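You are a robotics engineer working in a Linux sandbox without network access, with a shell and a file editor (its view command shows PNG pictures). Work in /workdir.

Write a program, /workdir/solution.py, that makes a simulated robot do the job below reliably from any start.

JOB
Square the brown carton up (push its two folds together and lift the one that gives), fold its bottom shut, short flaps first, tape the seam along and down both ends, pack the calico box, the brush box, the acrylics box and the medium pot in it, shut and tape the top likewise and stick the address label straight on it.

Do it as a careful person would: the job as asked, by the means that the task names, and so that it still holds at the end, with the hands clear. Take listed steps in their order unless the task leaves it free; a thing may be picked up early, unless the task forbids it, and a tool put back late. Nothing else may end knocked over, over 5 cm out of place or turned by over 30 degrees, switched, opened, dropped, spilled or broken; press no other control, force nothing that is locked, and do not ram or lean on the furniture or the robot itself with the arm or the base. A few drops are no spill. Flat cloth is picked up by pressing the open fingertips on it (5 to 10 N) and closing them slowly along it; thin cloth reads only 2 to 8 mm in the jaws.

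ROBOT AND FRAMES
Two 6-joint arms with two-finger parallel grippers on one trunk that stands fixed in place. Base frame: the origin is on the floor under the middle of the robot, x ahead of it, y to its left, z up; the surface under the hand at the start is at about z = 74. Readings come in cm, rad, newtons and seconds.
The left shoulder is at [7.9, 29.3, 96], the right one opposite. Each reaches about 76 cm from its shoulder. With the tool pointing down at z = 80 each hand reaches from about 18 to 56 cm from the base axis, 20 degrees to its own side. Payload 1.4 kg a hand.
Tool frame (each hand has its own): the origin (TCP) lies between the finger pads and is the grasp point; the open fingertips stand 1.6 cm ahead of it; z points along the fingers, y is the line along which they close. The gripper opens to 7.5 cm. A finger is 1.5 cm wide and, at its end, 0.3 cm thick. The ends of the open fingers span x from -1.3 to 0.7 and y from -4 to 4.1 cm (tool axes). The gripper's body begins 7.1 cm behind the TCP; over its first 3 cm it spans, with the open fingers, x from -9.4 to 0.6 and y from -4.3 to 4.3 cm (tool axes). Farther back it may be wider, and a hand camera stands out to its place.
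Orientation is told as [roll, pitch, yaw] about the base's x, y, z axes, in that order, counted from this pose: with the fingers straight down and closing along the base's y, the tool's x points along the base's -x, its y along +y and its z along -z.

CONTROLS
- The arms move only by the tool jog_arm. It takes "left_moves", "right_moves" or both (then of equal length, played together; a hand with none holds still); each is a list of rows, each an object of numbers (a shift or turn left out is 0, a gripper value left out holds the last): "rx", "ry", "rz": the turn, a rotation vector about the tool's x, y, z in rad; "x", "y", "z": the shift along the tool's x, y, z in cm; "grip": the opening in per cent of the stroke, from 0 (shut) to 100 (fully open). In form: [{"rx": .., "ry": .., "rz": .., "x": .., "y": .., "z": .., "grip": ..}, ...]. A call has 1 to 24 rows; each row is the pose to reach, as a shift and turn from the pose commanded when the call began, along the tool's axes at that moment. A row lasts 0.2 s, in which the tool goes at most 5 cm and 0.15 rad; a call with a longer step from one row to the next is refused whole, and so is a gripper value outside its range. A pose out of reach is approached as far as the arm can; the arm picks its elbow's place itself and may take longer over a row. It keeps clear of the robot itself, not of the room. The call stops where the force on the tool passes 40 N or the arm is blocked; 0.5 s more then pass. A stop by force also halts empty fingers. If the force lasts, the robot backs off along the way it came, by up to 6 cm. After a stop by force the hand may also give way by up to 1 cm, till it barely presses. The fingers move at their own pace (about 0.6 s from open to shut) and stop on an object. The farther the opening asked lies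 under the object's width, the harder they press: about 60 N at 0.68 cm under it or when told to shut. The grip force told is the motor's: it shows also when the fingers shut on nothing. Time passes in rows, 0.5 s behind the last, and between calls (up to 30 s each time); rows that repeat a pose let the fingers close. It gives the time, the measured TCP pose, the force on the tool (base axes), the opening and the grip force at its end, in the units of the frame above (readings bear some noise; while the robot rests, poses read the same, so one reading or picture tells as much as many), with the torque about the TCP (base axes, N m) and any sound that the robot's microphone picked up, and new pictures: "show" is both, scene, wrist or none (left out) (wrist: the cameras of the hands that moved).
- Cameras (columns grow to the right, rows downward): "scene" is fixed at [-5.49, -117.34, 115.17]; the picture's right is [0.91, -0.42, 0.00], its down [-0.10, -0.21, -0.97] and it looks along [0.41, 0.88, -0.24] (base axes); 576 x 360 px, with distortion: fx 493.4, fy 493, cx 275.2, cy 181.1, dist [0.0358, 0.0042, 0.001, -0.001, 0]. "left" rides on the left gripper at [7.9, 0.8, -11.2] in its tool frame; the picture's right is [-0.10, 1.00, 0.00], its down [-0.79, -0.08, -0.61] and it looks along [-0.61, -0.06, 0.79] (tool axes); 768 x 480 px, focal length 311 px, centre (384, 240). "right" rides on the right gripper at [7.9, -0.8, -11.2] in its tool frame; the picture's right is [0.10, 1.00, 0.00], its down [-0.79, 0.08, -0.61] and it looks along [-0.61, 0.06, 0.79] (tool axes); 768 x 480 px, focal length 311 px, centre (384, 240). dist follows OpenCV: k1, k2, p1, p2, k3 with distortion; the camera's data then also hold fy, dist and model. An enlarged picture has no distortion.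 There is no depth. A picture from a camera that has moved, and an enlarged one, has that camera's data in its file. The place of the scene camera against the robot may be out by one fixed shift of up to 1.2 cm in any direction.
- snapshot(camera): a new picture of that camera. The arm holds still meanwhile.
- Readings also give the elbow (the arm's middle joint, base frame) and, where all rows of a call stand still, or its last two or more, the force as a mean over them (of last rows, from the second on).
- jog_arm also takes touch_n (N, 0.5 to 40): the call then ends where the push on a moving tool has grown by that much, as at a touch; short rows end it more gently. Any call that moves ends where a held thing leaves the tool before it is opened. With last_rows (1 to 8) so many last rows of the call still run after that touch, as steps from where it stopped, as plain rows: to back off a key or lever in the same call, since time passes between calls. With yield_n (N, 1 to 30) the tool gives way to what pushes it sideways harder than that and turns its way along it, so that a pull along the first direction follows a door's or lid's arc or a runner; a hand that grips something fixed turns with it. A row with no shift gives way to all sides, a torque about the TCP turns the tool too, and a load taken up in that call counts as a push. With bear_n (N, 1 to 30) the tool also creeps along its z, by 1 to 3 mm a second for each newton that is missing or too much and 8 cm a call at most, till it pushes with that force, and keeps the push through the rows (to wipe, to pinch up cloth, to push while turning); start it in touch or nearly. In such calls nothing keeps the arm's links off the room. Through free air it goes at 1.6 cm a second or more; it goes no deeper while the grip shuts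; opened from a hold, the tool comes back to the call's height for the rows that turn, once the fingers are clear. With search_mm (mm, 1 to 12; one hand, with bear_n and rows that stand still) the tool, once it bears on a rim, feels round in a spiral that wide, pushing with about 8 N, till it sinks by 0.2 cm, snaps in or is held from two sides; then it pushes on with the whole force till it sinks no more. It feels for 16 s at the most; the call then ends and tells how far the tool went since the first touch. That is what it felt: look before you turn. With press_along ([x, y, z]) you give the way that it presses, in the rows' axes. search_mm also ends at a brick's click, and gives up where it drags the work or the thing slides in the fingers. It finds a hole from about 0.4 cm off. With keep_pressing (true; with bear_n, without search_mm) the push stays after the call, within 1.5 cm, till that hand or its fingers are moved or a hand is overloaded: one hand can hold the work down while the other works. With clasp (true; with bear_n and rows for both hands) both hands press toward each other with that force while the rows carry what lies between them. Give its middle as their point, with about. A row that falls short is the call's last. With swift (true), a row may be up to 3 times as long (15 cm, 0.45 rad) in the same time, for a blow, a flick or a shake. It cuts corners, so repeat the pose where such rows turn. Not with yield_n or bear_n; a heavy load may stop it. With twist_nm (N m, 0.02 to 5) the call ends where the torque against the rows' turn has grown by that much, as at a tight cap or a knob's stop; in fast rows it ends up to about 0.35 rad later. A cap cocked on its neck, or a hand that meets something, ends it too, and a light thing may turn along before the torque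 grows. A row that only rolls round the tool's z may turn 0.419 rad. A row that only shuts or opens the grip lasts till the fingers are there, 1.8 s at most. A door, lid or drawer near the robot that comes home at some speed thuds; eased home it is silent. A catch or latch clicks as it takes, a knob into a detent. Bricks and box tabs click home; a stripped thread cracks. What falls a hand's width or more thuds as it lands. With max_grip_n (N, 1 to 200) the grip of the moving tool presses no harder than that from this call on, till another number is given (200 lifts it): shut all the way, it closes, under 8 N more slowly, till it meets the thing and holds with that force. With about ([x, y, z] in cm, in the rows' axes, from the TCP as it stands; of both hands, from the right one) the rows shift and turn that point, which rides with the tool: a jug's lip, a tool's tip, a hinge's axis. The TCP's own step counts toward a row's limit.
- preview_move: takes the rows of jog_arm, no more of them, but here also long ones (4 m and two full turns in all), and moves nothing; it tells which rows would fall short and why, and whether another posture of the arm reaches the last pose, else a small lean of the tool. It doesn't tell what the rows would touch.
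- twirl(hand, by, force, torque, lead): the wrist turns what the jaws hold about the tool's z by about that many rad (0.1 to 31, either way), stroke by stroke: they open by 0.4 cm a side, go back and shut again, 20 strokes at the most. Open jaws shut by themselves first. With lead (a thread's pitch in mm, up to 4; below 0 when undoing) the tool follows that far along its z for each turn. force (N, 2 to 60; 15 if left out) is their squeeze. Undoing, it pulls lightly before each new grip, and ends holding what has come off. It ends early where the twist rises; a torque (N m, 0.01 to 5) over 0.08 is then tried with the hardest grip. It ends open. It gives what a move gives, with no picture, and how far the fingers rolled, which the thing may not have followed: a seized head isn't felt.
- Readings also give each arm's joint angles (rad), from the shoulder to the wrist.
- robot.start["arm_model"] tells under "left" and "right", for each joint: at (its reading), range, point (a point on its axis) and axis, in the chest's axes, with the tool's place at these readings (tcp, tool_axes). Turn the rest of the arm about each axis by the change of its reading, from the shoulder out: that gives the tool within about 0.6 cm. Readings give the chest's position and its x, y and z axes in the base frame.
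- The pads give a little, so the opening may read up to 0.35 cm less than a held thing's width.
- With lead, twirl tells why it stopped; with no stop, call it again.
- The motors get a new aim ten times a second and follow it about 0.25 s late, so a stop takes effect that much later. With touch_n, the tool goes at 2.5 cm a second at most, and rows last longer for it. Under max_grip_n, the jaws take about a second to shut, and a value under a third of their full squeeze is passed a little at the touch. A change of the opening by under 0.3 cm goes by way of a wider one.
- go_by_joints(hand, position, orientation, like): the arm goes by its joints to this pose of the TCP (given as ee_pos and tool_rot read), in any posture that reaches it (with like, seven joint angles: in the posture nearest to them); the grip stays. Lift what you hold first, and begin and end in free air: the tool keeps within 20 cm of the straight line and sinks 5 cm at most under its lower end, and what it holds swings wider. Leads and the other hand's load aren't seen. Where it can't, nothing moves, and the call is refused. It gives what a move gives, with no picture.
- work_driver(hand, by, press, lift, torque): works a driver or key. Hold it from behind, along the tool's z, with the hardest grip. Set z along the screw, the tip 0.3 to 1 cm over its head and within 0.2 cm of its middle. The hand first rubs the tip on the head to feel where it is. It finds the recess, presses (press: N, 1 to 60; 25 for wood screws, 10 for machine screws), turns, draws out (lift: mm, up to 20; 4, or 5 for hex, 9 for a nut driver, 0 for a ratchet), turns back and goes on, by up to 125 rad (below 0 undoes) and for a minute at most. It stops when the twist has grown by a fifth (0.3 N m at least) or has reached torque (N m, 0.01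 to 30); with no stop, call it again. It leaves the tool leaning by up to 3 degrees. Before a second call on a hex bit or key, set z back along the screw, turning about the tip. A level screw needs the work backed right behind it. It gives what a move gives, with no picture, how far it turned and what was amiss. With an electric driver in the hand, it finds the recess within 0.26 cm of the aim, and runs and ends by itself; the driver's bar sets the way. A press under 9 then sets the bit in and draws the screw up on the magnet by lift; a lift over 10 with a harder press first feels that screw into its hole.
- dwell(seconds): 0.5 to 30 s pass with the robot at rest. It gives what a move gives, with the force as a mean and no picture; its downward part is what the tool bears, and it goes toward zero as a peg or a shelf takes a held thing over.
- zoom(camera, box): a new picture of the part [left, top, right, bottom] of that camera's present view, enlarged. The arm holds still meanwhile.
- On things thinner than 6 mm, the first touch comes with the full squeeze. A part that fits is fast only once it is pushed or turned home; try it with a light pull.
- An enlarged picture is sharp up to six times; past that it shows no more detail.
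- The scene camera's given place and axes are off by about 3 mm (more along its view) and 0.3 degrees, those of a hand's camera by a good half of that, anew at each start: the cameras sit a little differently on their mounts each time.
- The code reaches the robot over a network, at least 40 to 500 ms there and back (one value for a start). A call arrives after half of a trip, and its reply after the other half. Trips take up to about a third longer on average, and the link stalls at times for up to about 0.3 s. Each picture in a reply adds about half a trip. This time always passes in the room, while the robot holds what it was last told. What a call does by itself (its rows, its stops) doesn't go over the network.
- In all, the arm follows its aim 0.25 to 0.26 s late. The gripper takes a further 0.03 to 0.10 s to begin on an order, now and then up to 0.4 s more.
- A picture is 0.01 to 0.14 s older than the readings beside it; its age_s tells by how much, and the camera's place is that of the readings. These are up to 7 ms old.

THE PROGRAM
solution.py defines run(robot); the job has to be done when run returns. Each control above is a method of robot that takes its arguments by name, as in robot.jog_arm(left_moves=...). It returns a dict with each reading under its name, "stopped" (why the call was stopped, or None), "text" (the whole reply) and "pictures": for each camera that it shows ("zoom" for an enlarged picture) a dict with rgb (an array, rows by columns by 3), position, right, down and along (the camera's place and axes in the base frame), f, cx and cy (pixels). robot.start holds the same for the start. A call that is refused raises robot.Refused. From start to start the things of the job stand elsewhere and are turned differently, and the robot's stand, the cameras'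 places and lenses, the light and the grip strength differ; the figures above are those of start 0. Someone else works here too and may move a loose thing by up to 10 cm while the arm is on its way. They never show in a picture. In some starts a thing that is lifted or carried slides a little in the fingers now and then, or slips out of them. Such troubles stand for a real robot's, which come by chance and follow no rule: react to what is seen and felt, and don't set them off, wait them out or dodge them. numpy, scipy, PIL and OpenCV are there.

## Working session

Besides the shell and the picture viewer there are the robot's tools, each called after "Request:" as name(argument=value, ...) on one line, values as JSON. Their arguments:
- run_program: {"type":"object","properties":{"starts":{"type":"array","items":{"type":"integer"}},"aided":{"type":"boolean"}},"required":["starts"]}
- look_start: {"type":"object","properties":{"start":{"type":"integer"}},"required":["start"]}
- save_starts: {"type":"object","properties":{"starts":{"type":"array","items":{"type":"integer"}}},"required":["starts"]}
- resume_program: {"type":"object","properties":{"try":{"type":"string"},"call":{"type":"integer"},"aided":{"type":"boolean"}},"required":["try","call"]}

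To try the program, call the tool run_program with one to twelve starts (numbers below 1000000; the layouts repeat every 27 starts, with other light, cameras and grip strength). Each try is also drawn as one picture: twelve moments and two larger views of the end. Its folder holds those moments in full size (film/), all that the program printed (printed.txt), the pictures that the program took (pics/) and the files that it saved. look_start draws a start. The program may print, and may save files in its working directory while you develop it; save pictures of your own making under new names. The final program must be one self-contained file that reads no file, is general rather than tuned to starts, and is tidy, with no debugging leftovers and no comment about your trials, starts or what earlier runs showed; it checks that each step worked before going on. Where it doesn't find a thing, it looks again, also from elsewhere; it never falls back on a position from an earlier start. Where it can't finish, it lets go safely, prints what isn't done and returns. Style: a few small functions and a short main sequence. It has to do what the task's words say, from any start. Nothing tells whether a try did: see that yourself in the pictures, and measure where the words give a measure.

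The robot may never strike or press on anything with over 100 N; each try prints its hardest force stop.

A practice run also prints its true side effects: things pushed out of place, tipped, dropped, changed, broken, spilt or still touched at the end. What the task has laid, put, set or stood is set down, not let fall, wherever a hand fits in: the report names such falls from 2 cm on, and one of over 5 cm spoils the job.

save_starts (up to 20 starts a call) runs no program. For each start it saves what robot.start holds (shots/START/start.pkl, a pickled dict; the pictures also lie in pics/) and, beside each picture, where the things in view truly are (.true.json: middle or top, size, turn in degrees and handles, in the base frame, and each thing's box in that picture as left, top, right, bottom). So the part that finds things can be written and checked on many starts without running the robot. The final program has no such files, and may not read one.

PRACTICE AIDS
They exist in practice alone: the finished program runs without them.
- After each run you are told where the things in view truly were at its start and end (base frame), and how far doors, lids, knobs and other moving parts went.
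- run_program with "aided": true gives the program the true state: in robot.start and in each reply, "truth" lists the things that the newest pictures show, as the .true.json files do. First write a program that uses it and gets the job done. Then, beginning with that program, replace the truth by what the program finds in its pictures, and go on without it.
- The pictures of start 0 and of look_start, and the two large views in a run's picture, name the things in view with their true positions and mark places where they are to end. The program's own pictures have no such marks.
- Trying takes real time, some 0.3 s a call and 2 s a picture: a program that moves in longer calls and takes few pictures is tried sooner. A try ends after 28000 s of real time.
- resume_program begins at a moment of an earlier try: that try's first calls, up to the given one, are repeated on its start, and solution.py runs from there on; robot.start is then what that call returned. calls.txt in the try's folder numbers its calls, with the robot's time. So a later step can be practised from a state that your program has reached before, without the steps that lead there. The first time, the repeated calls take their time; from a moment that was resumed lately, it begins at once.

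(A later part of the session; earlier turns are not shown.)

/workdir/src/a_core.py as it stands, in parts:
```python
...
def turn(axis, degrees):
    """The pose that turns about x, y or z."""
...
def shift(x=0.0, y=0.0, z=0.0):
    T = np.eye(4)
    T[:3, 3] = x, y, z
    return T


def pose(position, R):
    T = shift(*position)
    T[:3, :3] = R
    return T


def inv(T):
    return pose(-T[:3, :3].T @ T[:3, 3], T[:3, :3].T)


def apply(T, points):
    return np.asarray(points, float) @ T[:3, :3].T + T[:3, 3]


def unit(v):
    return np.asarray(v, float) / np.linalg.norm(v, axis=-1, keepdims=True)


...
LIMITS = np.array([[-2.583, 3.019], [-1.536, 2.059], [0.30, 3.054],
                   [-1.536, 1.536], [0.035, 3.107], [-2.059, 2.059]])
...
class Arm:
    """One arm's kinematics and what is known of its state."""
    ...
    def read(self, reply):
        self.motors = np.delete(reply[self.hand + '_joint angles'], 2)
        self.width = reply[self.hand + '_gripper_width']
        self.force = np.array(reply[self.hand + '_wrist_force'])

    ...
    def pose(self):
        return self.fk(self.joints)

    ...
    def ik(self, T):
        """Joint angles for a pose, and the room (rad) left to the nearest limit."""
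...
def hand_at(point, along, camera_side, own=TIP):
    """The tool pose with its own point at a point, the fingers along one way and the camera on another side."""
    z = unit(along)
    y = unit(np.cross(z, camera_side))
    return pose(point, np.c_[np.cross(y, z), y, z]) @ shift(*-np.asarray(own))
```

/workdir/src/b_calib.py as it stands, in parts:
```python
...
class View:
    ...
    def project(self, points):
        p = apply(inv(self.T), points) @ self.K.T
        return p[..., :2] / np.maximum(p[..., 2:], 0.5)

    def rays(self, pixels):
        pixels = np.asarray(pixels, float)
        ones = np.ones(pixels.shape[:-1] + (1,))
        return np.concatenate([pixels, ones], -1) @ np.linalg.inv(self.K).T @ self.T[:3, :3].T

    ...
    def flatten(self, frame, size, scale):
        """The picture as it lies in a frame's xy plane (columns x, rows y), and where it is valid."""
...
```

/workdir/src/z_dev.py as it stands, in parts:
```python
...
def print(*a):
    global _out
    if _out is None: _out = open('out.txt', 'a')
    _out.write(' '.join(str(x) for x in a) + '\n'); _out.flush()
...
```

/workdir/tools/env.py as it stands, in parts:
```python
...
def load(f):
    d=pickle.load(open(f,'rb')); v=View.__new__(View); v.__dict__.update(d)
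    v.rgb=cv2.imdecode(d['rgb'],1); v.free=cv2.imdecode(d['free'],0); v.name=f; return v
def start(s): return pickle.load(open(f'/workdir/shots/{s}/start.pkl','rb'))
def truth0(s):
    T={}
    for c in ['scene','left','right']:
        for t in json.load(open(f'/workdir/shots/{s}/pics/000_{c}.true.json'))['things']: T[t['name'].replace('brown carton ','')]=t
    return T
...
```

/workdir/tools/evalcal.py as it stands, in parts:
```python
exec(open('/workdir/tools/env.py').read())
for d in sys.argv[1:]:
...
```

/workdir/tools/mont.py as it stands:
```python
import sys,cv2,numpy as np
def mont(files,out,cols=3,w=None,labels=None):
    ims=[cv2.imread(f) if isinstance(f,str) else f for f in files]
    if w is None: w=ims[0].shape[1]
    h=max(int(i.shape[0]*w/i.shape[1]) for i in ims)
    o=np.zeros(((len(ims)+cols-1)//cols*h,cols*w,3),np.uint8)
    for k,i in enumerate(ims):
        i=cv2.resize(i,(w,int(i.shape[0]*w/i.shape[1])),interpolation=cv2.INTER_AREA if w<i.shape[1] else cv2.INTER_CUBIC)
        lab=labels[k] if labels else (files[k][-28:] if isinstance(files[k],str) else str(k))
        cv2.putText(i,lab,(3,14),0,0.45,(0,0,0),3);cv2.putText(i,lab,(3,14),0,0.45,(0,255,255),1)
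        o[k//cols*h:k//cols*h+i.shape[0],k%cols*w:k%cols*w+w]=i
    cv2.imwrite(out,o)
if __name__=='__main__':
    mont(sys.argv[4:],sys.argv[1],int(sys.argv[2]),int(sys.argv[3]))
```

View /workdir/tmp/a.png

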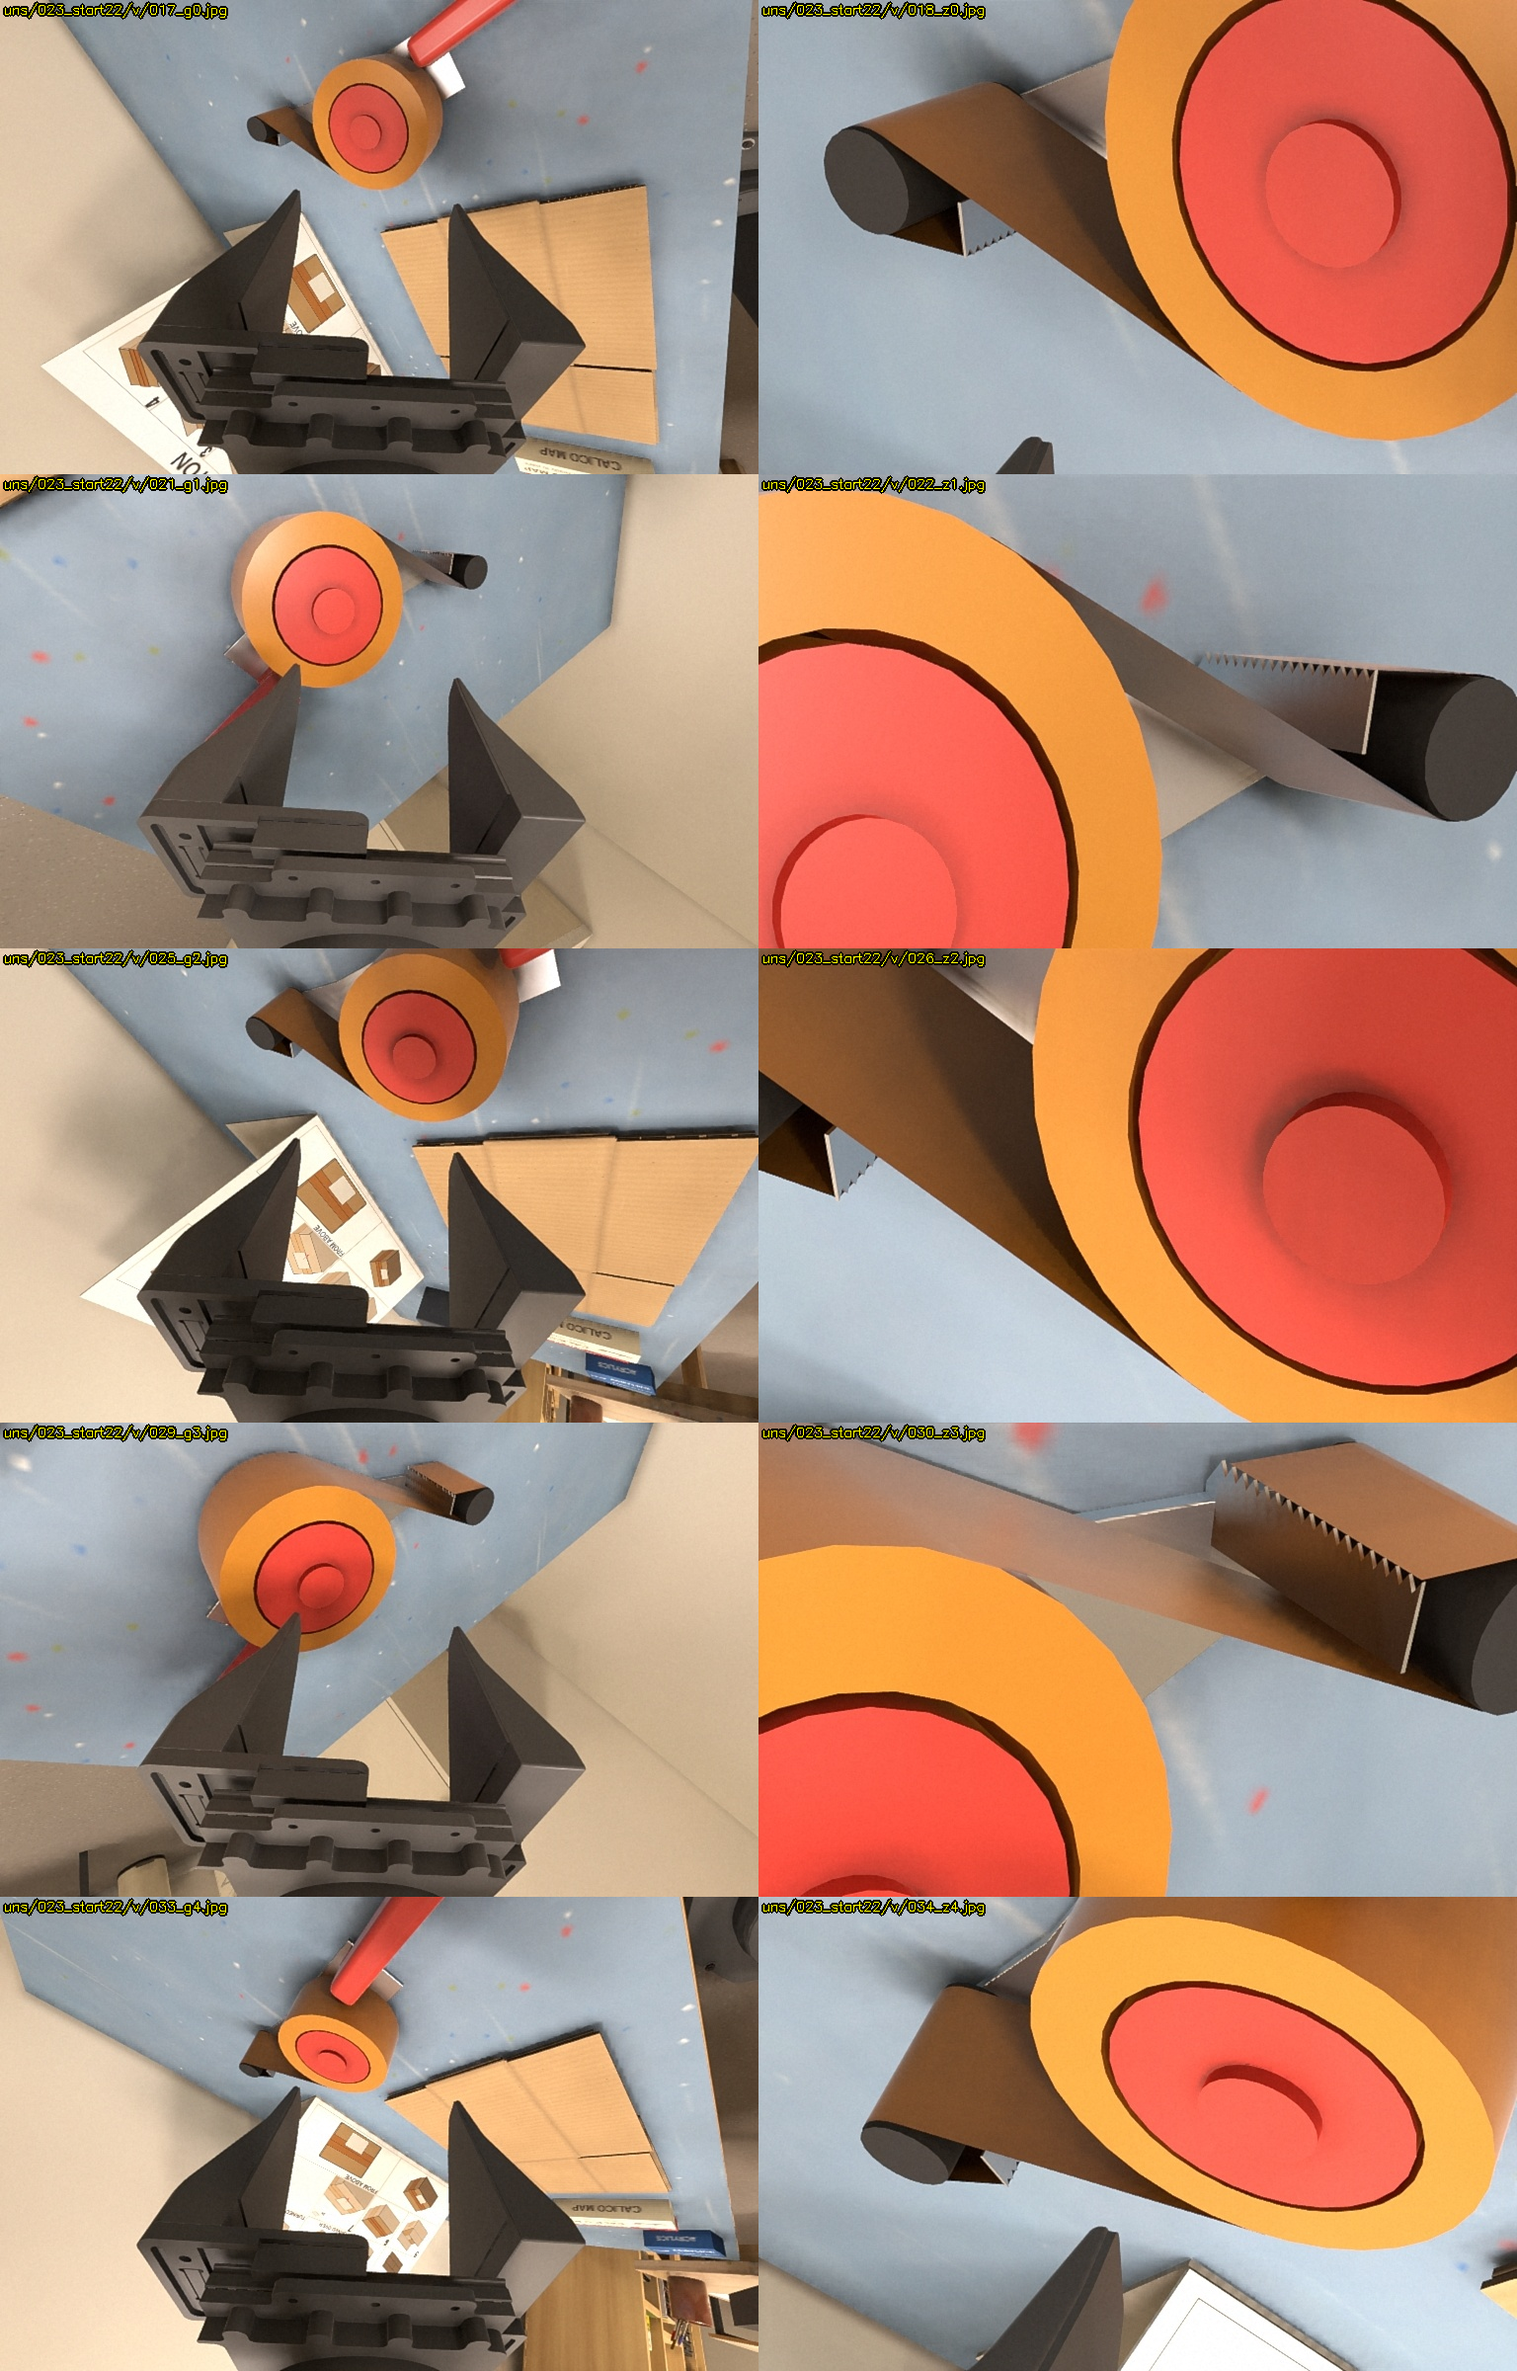

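```bash
cd /workdir && cat > tmp/g.py <<'E'
exec(open('tools/env.py').read())
V={f[-6:-4]:load(f) for f in sorted(glob.glob('runs/023*/v/*.pkl'))}
Gf=shift(61.5,-48.8,74)@turn('z',26)
def tri(obs):
    A=np.zeros((3,3));b=np.zeros(3)
    for k,u in obs.items():
        v=V[k]; d=unit(v.rays(u)); P=np.eye(3)-np.outer(d,d); A+=P;b+=P@v.T[:3,3]
    X=np.linalg.solve(A,b); return apply(inv(Gf),X).round(2),[round(float(np.linalg.norm(V[k].project(X)-u)),1) for k,u in obs.items()]
print({k:v.rgb.shape for k,v in V.items()})
print('roller top',tri(dict(z0=(110,182),g1=(480,99),g2=(264,87),g3=(482,83),z4=(150,262))))
print('blade tip top',tri(dict(z0=(207,258),z1=(625,199),z2=(80,253),z3=(673,161))))
print('blade root top',tri(dict(z0=(204,206),z1=(613,283),z2=(69,188),z3=(653,252))))
print('hub top',tri(dict(z0=(578,197),g1=(337,139),g2=(419,108),g3=(325,165),z4=(512,227))))
print('blade tip bottom',tri(dict(z1=(452,180),z3=(468,40))))
ims=[]
for k,z in(('g0',5.4),('g0',0.2),('g4',4.5),('g0',4.5)):
    fr=Gf@shift(-18,10,z)@turn('x',180); im,_=V[k].flatten(fr,(36,20),22); im=im[:,:,::-1].copy()
    for x in range(-16,18,4): cv2.line(im,((x+18)*22,0),((x+18)*22,440),(0,255,0),1); cv2.putText(im,str(x),((x+18)*22+2,432),0,.4,(0,0,0))
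    for y in range(-8,10,4): cv2.line(im,(0,(10-y)*22),(800,(10-y)*22),(0,255,0),1); cv2.putText(im,str(y),(2,(10-y)*22-2),0,.4,(0,0,0))
    ims.append(im)
mont(ims,'tmp/a.png',2,labels=['5.4','0.2','4.5','4.5'])
E
python3 tmp/g.py
```

```text
{'g0': (480, 768, 3), 'z0': (480, 768, 3), 'g1': (480, 768, 3), 'z1': (480, 768, 3), 'g2': (480, 768, 3), 'z2': (480, 768, 3), 'g3': (480, 768, 3), 'z3': (480, 768, 3), 'g4': (480, 768, 3), 'z4': (480, 768, 3)}
roller top (array([14.35, -5.01,  5.09]), [9.9, 4.5, 13.3, 6.1, 4.1])
blade tip top (array([13.22, -2.51,  5.13]), [12.6, 23.1, 52.0, 21.2])
blade root top (array([12.35, -3.44,  5.2 ]), [16.7, 20.5, 54.7, 17.8])
hub top (array([3.81, 1.04, 5.52]), [13.3, 6.2, 15.9, 3.9, 9.3])
blade tip bottom (array([12.82, -2.27,  0.07]), [1.6, 1.9])
```

View /workdir/tmp/a.png

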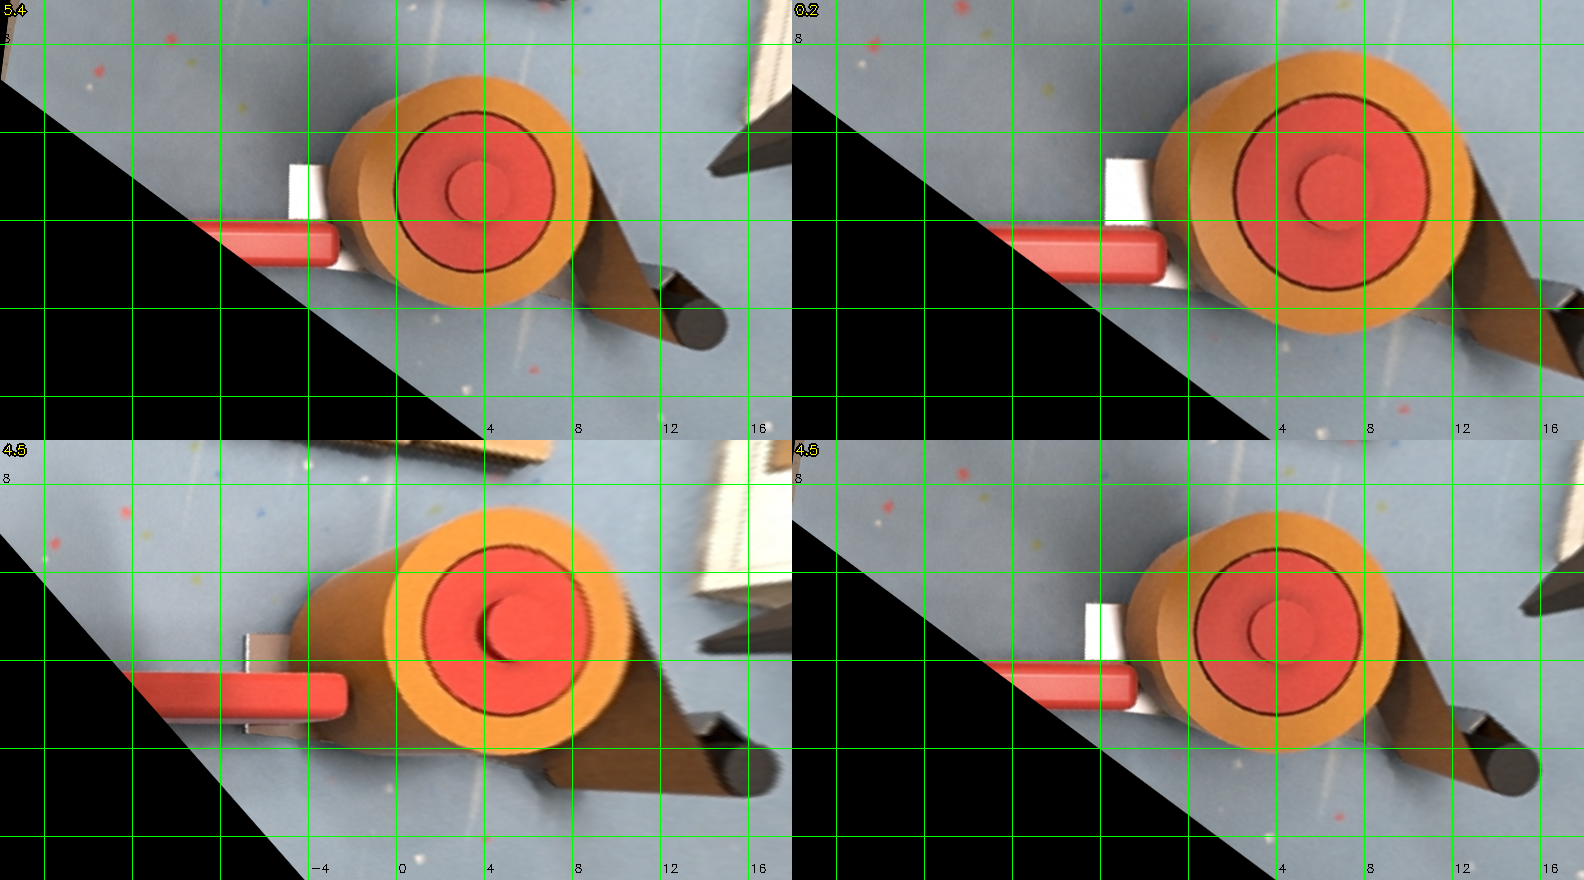

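```bash
cd /workdir
cat tools/map.py; ls tmp | head -50; python3 tools/map.py 2>&1 | tail -30
```

```text
import sys,pickle,numpy as np,cv2,os
sys.path.insert(0,'/workdir/exp'); os.chdir('/workdir/tmp')
from lib0 import *
from builtins import print
os.chdir('/workdir')
V,X,ci,pi,uv,e=pickle.load(open(sys.argv[1]+'/sfm.pkl','rb'))
masks={}
for h in('left','right'):
    g=np.array([cv2.cvtColor(v['c']['rgb'],cv2.COLOR_RGB2GRAY) for v in V if v['h']==h])
    m=(np.percentile(g,85,axis=0)<105).astype(np.uint8); m[:170]=0
    masks[h]=255*(1-cv2.dilate(cv2.morphologyEx(m,cv2.MORPH_CLOSE,np.ones((21,21))),np.ones((21,21))))
S=7.;sz=(int(170*S),int(115*S));A=np.array([[0,-1/S,110],[-1/S,0,60],[0,0,74],[0,0,1]])
st=[]
for v in V[::2]:
    if v['n']<50 and v['i']!=1: continue
    H=v['K']@inv(v['Tt'])[:3]@A
    g=cv2.warpPerspective(v['c']['rgb'],H,sz,flags=cv2.WARP_INVERSE_MAP).astype(np.float16)
    m=cv2.warpPerspective(masks[v['h']],H,sz,flags=cv2.WARP_INVERSE_MAP|cv2.INTER_NEAREST)
    yy,xx=np.mgrid[:sz[1],:sz[0]]; m[(H[2,0]*xx+H[2,1]*yy+H[2,2])<0]=0
    g[m==0]=np.nan;st.append(g)
st=np.sort(np.array(st),axis=0);n=(~np.isnan(st)).sum(0);im=np.nan_to_num(np.take_along_axis(st,(n//2)[None].clip(0,len(st)-1),0)[0]).astype(np.uint8)[:,:,::-1].copy()
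P=lambda x,y:(int((60-y)*S),int((110-x)*S))
for x in range(0,111,10): cv2.line(im,P(x,60),P(x,-110),(90,90,90),1);cv2.putText(im,str(x),P(x,60),0,.5,(0,255,255))
for y in range(-110,61,10): cv2.line(im,P(0,y),P(110,y),(90,90,90),1);cv2.putText(im,str(y),P(-3,y),0,.5,(0,255,255))
for y in(30,-30):
    for r in(2,50,68): cv2.circle(im,P(6,y),int(r*S),(0,0,255),1)
cv2.imwrite('tmp/a.png',im)
a.png
dry
g.py
gt0.pkl
gt12.pkl
gt2.pkl
gt22.pkl
m_left.png
m_right.png
out.txt
t.py
Traceback (most recent call last):
  File "/workdir/tools/map.py", line 6, in <module>
    V,X,ci,pi,uv,e=pickle.load(open(sys.argv[1]+'/sfm.pkl','rb'))
                                    ~~~~~~~~^^^
IndexError: list index out of range
```

```bash
cd /workdir && cat > tools/lay.py <<'E'
exec(open('/workdir/tools/env.py').read())
ims=[];S=2.3
P=lambda p:(np.c_[(45-np.array(p)[...,1].ravel())*S,(85-np.array(p)[...,0].ravel())*S]).astype(np.int32)
for s in range(27):
    T=truth0(s); im=np.full((int(85*S),int(125*S),3),255,np.uint8)
    for y in(30,-30):
        for r in(2,49,66): cv2.circle(im,tuple(P([6,y])[0].tolist()),int(r*S),(200,200,255),1)
    for k,c in(('calico box',(0,200,200)),('brush box',(0,0,200)),('acrylics box',(200,0,0)),('medium pot',(0,160,0)),('label feeder',(0,0,0)),('address label',(200,0,200)),('red tape gun',(0,100,255)),('brown carton',(30,90,140))):
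        if k not in T: continue
        t=T[k];a,b=np.array(t['size'][:2])/2;F=shift(*t['centre'])@turn('z',t['yaw'])
        q=[[-a,-b,0],[a,-b,0],[a,b,0],[-a,b,0]]
        if k=='brown carton': cv2.polylines(im,[P(apply(F,q))],True,c,1); q=[[-11,-12.3,0],[25.6,-12.3,0],[25.6,12.3,0],[-11,12.3,0]]
        cv2.polylines(im,[P(apply(F,q))],True,c,1)
    ims.append(im)
    g=T.get('red tape gun'); c=T.get('brown carton'); l=T.get('address label')
    print(s,c and (c['centre'][:2],c['yaw']),g and (g['handles'][0][:2],g['yaw'],round(np.hypot(g['handles'][0][0]-6,g['handles'][0][1]+30))), l and (l['centre'][:2],l['yaw']))
mont(ims,'tmp/a.png',6)
E
python3 tools/lay.py
```

```text
0 ([52.0, -15.9], -97.0) None ([61.5, 11.3], -99.0)
1 ([52.3, -15.9], -78.0) None ([45.8, 15.9], -57.0)
2 ([46.9, -5.2], -77.0) None ([48.4, 24.1], -55.0)
3 None None ([55.5, 13.6], -74.0)
4 None None ([61.1, 2.8], -57.0)
5 ([48.1, -15.1], -98.0) None ([55.2, 11.0], -77.0)
6 ([54.5, -20.2], -84.0) None ([58.1, 16.0], -54.0)
7 ([50.8, -22.6], -79.0) None ([59.9, 8.4], -77.0)
8 ([50.2, -14.5], -93.0) None ([56.5, 12.6], -82.0)
9 ([53.7, -18.7], -81.0) None ([59.9, 12.6], -102.0)
10 ([49.7, -22.2], -78.0) None ([60.4, 4.8], -70.0)
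11 ([50.7, -22.5], -79.0) None ([52.4, 11.5], -50.0)
12 ([47.9, -5.0], -74.0) None ([56.1, 21.8], -74.0)
13 ([49.5, -22.4], -78.0) None ([58.7, 9.2], -65.0)
14 ([49.8, -10.3], -69.0) None ([53.5, 16.1], -94.0)
15 ([48.3, -6.8], -78.0) None ([57.5, 22.1], -77.0)
16 ([47.9, -12.0], -74.0) None ([53.3, 22.9], -71.0)
17 ([54.6, -19.2], -100.0) None ([55.4, 9.8], -60.0)
18 ([51.6, -11.8], -82.0) None ([59.9, 23.5], -57.0)
19 ([35.5, -20.7], -131.0) None ([65.8, -2.6], -140.0)
20 None None ([59.6, 4.1], -74.0)
21 ([55.7, -25.7], -101.0) None ([58.5, 6.9], -76.0)
22 ([47.9, -12.0], -74.0) None ([56.1, 14.8], -74.0)
23 ([44.6, -17.0], -91.0) None ([52.0, 16.0], -72.0)
24 ([53.8, -16.2], -85.0) None ([54.6, 11.4], -97.0)
25 ([48.7, -12.6], -87.0) None ([53.1, 14.5], -98.0)
26 ([48.0, -17.3], -54.0) None ([55.4, 9.8], -59.0)
```

View /workdir/tmp/a.png

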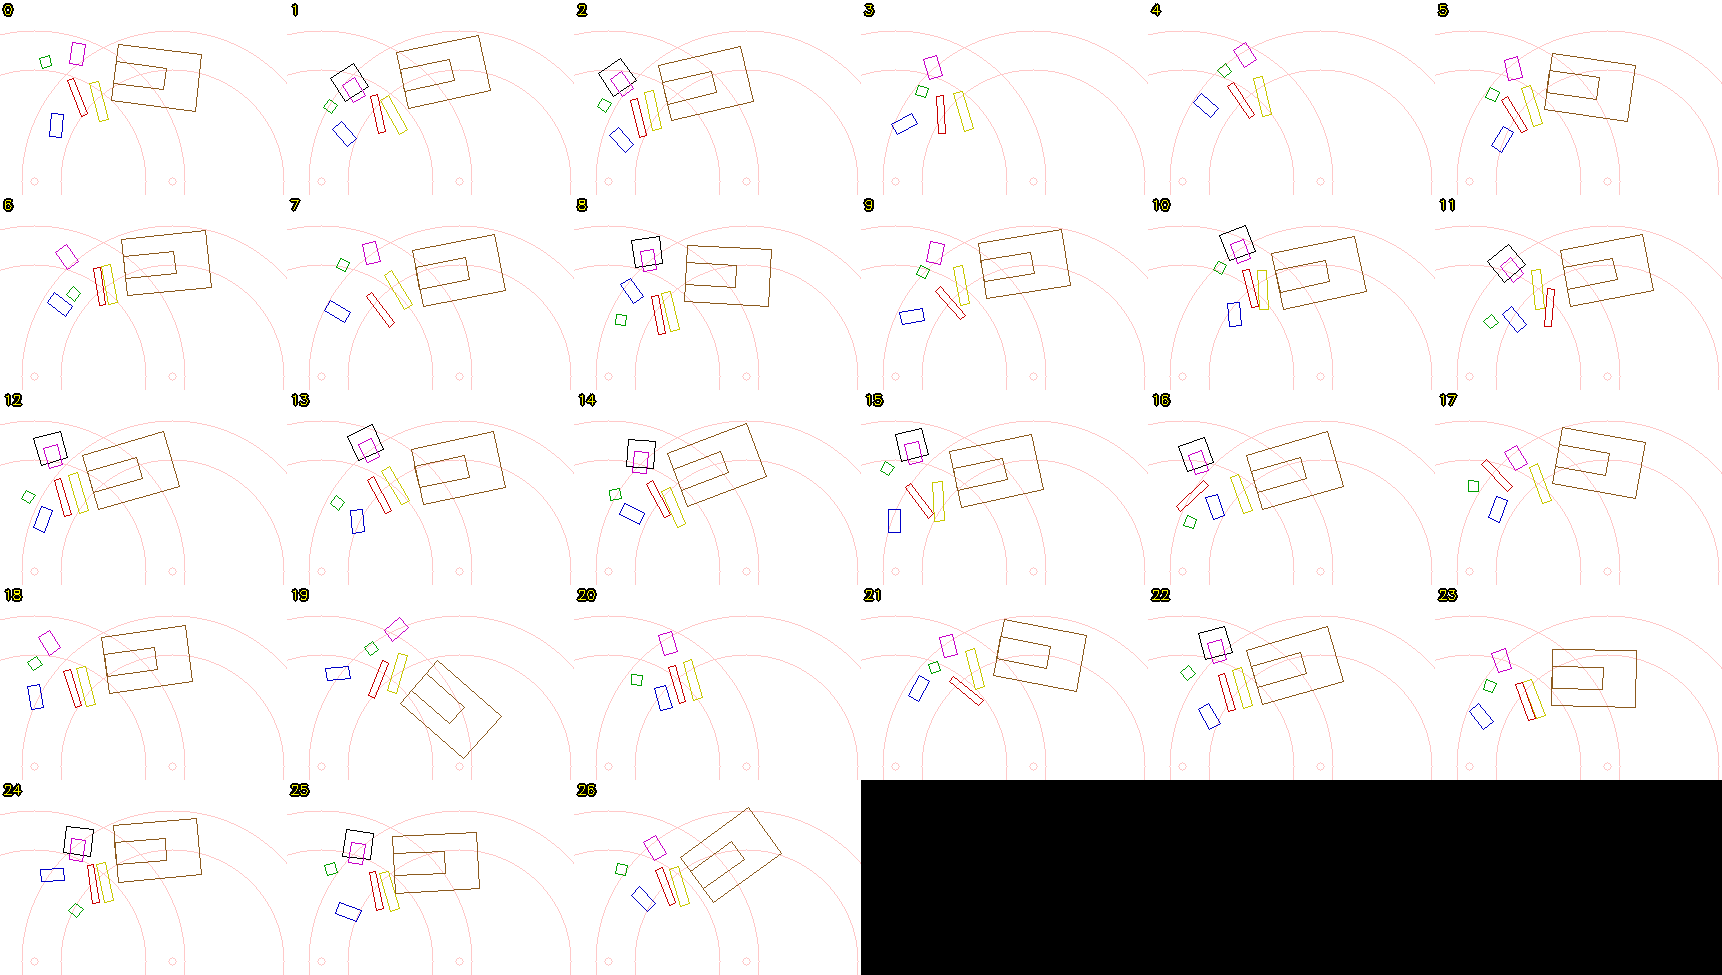

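```bash
cd /workdir && cat > tmp/reach.py <<'E'
exec(open('tools/env.py').read())
st=start(22); R=Arm('right',st); L=Arm('left',st)
def grasp(phi,gx=-5.5):
    p=np.radians(phi); return hand_at([gx,-1.7,2.4],[np.sin(p),0,-np.cos(p)],[-1,0,0] if phi<60 else [0,0,-1],own=[0,0,0])
ROLLER=np.array([14.15,-5.05,2.75])
def gun(x,z,th): # gun frame in carton frame
    return shift(x,0,z)@turn('y',-th)@pose([0,0,0],np.c_[[0,0,-1],[1,0,0],[0,-1,0]])@shift(*-ROLLER)
path=lambda h,t0:[(14,h-5,t0),(12.2,h-5,t0),(12.2,h+3,t0),(5,h+1.2,25),(-11,h+1.2,52),(-12.2,h-5,52),(-12.2,h-5,30)]
for phi in(30,45,55):
  for c in((40,-12),(43,-16),(47,-20),(50,-16)):
    o=[]
    for psi in range(-30,91,15):
        r=[]
        for h in(84,91.5):
            r+=[R.ik(shift(*c)@turn('z',psi)@gun(*p)@grasp(phi)) for p in path(h,10)]
        k=int(np.argmin([a[1] for a in r])); q=r[k][0]; j=np.argmin(np.minimum(q-LIMITS[:,0],LIMITS[:,1]-q))
        o.append(f'{psi}:{r[k][1]:.2f}(p{k}j{j+1})')
    print(phi,c,' '.join(o))
for p in path(91.5,10): print(R.ik(shift(43,-16)@turn('z',20)@gun(*p)@grasp(45)))
E
python3 tmp/reach.py
```

```text
30 (40, -12) -30:-0.65(p6j6) -15:-0.35(p6j6) 0:-0.49(p5j2) 15:-1.73(p9j4) 30:-3.17(p9j4) 45:-4.27(p9j4) 60:-5.01(p9j4) 75:-5.43(p9j4) 90:-5.54(p9j4)
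30 (43, -16) -30:-0.51(p6j6) -15:-0.21(p5j3) 0:-1.04(p9j4) 15:-2.66(p9j4) 30:-3.99(p9j4) 45:-4.94(p9j4) 60:-5.55(p9j4) 75:-5.82(p9j4) 90:-5.80(p9j4)
30 (47, -20) -30:-0.35(p6j6) -15:-0.50(p9j4) 0:-2.27(p9j4) 15:-3.89(p9j4) 30:-5.14(p9j4) 45:-5.98(p9j4) 60:-6.46(p9j4) 75:-6.60(p9j4) 90:-6.43(p9j4)
30 (50, -16) -30:-0.40(p6j6) -15:-0.74(p9j3) 0:-2.50(p9j4) 15:-4.36(p9j4) 30:-5.87(p9j4) 45:-6.92(p9j4) 60:-7.55(p9j4) 75:-7.79(p9j4) 90:-7.69(p9j4)
45 (40, -12) -30:-0.94(p5j6) -15:-0.63(p5j6) 0:-0.63(p9j4) 15:-1.82(p9j4) 30:-2.95(p9j4) 45:-3.91(p9j4) 60:-4.61(p9j4) 75:-5.05(p9j4) 90:-5.19(p9j4)
45 (43, -16) -30:-0.72(p5j6) -15:-0.37(p5j6) 0:-1.36(p9j4) 15:-2.58(p9j4) 30:-3.67(p9j4) 45:-4.54(p9j4) 60:-5.13(p9j4) 75:-5.43(p9j4) 90:-5.45(p9j4)
45 (47, -20) -30:-0.44(p5j6) -15:-1.10(p9j4) 0:-2.41(p9j4) 15:-3.66(p9j4) 30:-4.72(p9j4) 45:-5.52(p9j4) 60:-6.01(p9j4) 75:-6.19(p9j4) 90:-6.07(p9j4)
45 (50, -16) -30:-0.45(p6j6) -15:-1.39(p9j4) 0:-2.80(p9j4) 15:-4.20(p9j4) 30:-5.43(p9j4) 45:-6.39(p9j4) 60:-7.02(p9j4) 75:-7.30(p9j4) 90:-7.26(p9j4)
55 (40, -12) -30:-0.96(p4j6) -15:-0.96(p5j6) 0:-0.99(p9j4) 15:-1.96(p9j4) 30:-2.89(p9j4) 45:-3.69(p9j4) 60:-4.30(p9j4) 75:-4.68(p9j4) 90:-4.82(p9j4)
55 (43, -16) -30:-1.04(p5j6) -15:-0.67(p5j6) 0:-1.63(p9j4) 15:-2.62(p9j4) 30:-3.52(p9j4) 45:-4.25(p9j4) 60:-4.77(p9j4) 75:-5.04(p9j4) 90:-5.07(p9j4)
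55 (47, -20) -30:-0.68(p5j6) -15:-1.51(p9j4) 0:-2.58(p9j4) 15:-3.60(p9j4) 30:-4.48(p9j4) 45:-5.17(p9j4) 60:-5.60(p9j4) 75:-5.76(p9j4) 90:-5.66(p9j4)
55 (50, -16) -30:-0.81(p9j4) -15:-1.90(p9j4) 0:-3.06(p9j4) 15:-4.19(p9j4) 30:-5.21(p9j4) 45:-6.02(p9j4) 60:-6.57(p9j4) 75:-6.82(p9j4) 90:-6.78(p9j4)
(array([0.09, 1.11, 0.24, 1.89, 0.77, 1.2 ]), np.float64(-2.118020810141708))
(array([0.08, 1.09, 0.24, 1.91, 0.78, 1.18]), np.float64(-1.7510576930652244))
(array([0.08, 0.98, 0.24, 2.03, 0.78, 1.18]), np.float64(-2.959577324654709))
(array([-0.03,  0.47,  1.03,  1.61,  0.7 ,  1.03]), np.float64(-0.07338991344933699))
(array([-0.69, -0.24,  2.17,  1.85,  0.57, -0.22]), np.float64(-0.31763015521015747))
(array([-0.75, -0.18,  2.39,  1.65,  0.61, -0.31]), np.float64(-0.10912198800446093))
(array([-0.37, -0.13,  2.04,  1.55,  0.7 ,  0.49]), np.float64(-0.009521178236661765))
```

```bash
cd /workdir && cat > tmp/reach.py <<'E'
exec(open('tools/env.py').read())
st=start(22); R=Arm('right',st); L=Arm('left',st)
def grasp(phi,side,gx=-5.5):
    p=np.radians(phi); return hand_at([gx,-1.7,2.4],[np.sin(p),0,-np.cos(p)],side*np.array([np.cos(p),0,np.sin(p)]),own=[0,0,0])
ROLLER=np.array([14.15,-5.05,2.75])
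def gun(x,z,th): # gun frame in carton frame
    return shift(x,0,z)@turn('y',-th)@pose([0,0,0],np.c_[[0,0,-1],[1,0,0],[0,-1,0]])@shift(*-ROLLER)
path=lambda h,t0:[(14,h-5,t0),(12.2,h-5,t0),(12.2,h+2,t0+15),(5,h+1.2,40),(-11,h+1.2,52),(-12.2,h-5,52),(-12.2,h-5,30)]
for side in(-1,1):
 for phi in(-15,0,15,30,45):
  for c in((42,-14),(47,-20)):
    o=[]
    for psi in range(-180,180,15):
        r=[]
        for h in(84,91.5):
            r+=[R.ik(shift(*c)@turn('z',psi)@gun(*p)@grasp(phi,side)) for p in path(h,15)]
        k=int(np.argmin([a[1] for a in r])); q=r[k][0]; j=np.argmin(np.minimum(q-LIMITS[:,0],LIMITS[:,1]-q))
        if r[k][1]>-0.15: o.append(f'{psi}:{r[k][1]:.2f}(p{k}j{j+1})')
    print(side,phi,c,' '.join(o))
Gf=shift(61.5,-48.8,74)@turn('z',26)
for side in(-1,1):
 for phi in(0,15,30,45):
  for gx in(-5.5,-9): print(side,phi,gx,*R.ik(Gf@grasp(phi,side,gx)))
E
python3 tmp/reach.py; grep -h -o "red tape gun[^}]*" runs/007*/out.txt | head; python3 -c "
exec(open('tools/env.py').read())
for s in (2,12):
  for f in sorted(glob.glob(f'runs/007_start{s}/v/*.pkl')):
    t=pickle.load(open(f,'rb'))['truth']
    if 'red tape gun' in t: print(s,t['red tape gun']); break
"
```

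```text
-1 -15 (42, -14) 
-1 -15 (47, -20) 
-1 0 (42, -14) 
-1 0 (47, -20) 
-1 15 (42, -14) 0:-0.13(p5j3)
-1 15 (47, -20) 
-1 30 (42, -14) 0:-0.12(p5j3)
-1 30 (47, -20) 
-1 45 (42, -14) 
-1 45 (47, -20) -15:-0.08(p5j3)
1 -15 (42, -14) 
1 -15 (47, -20) 
1 0 (42, -14) -105:0.17(p0j3) -90:0.18(p0j3) -75:0.27(p1j3) -60:0.19(p5j4) -45:-0.00(p5j4)
1 0 (47, -20) -120:0.13(p11j3) -105:0.26(p0j3) -90:0.34(p1j3) -75:0.30(p5j4) -60:0.10(p5j4) -45:-0.11(p5j4)
1 15 (42, -14) -90:0.23(p5j5) -75:0.35(p5j5) -60:0.50(p5j5) -45:0.40(p6j3) -30:0.11(p5j3)
1 15 (47, -20) -90:0.35(p5j5) -75:0.50(p5j5) -60:0.56(p3j3) -45:0.27(p5j3) -30:-0.06(p5j3) -15:-0.15(p5j3)
1 30 (42, -14) -75:0.31(p5j5) -60:0.39(p5j5) -45:0.50(p5j5) -30:0.36(p5j3) -15:0.04(p5j3)
1 30 (47, -20) -75:0.39(p5j5) -60:0.52(p5j5) -45:0.51(p5j3) -30:0.15(p5j3) -15:-0.04(p5j3)
1 45 (42, -14) -60:0.11(p11j4) -45:0.46(p5j5) -30:0.54(p5j5) -15:0.30(p5j3) 0:0.11(p5j3)
1 45 (47, -20) -60:0.47(p5j5) -45:0.56(p5j5) -30:0.41(p5j3) -15:-0.13(p7j3)
-1 0 -5.5 [-0.36  1.49  0.24  1.41  1.57 -0.81] -1.4310801191505809
-1 0 -9 [-0.41  1.49  0.24  1.41  1.57 -0.86] -0.8405582252056216
-1 15 -5.5 [-0.42  1.48  0.24  1.25  1.37 -0.85] -0.39594058858414666
-1 15 -9 [-0.47  1.32  0.56  1.1   1.36 -0.9 ] 0.26418007723305964
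-1 30 -5.5 [-0.48  1.18  0.87  0.76  1.16 -0.87] 0.5694243239079093
-1 30 -9 [-0.54  1.08  1.07  0.69  1.14 -0.92] 0.7678820375489166
-1 45 -5.5 [-0.55  1.05  1.22  0.37  0.93 -0.83] 0.8979751420910491
-1 45 -9 [-0.61  0.99  1.34  0.35  0.91 -0.9 ] 0.8705761008518315
1 0 -5.5 [-0.48  1.44  0.32  1.37  1.57  2.21] -0.14850177651736196
1 0 -9 [-0.54  1.21  0.8   1.13  1.57  2.15] -0.09370620624593773
1 15 -5.5 [-0.55  1.15  0.99  0.86  1.35  2.16] -0.09887403458372779
1 15 -9 [-0.61  1.07  1.15  0.79  1.34  2.1 ] -0.03806932262705276
1 30 -5.5 [-0.61  1.08  1.25  0.53  1.12  2.14] -0.08536598641845261
1 30 -9 [-0.67  1.03  1.36  0.51  1.1   2.08] -0.016073413707389683
1 45 -5.5 [-0.66  1.1   1.41  0.22  0.88  2.18] -0.12304151641421468
1 45 -9 [-0.72  1.06  1.48  0.23  0.86  2.1 ] -0.041461681091167435
```

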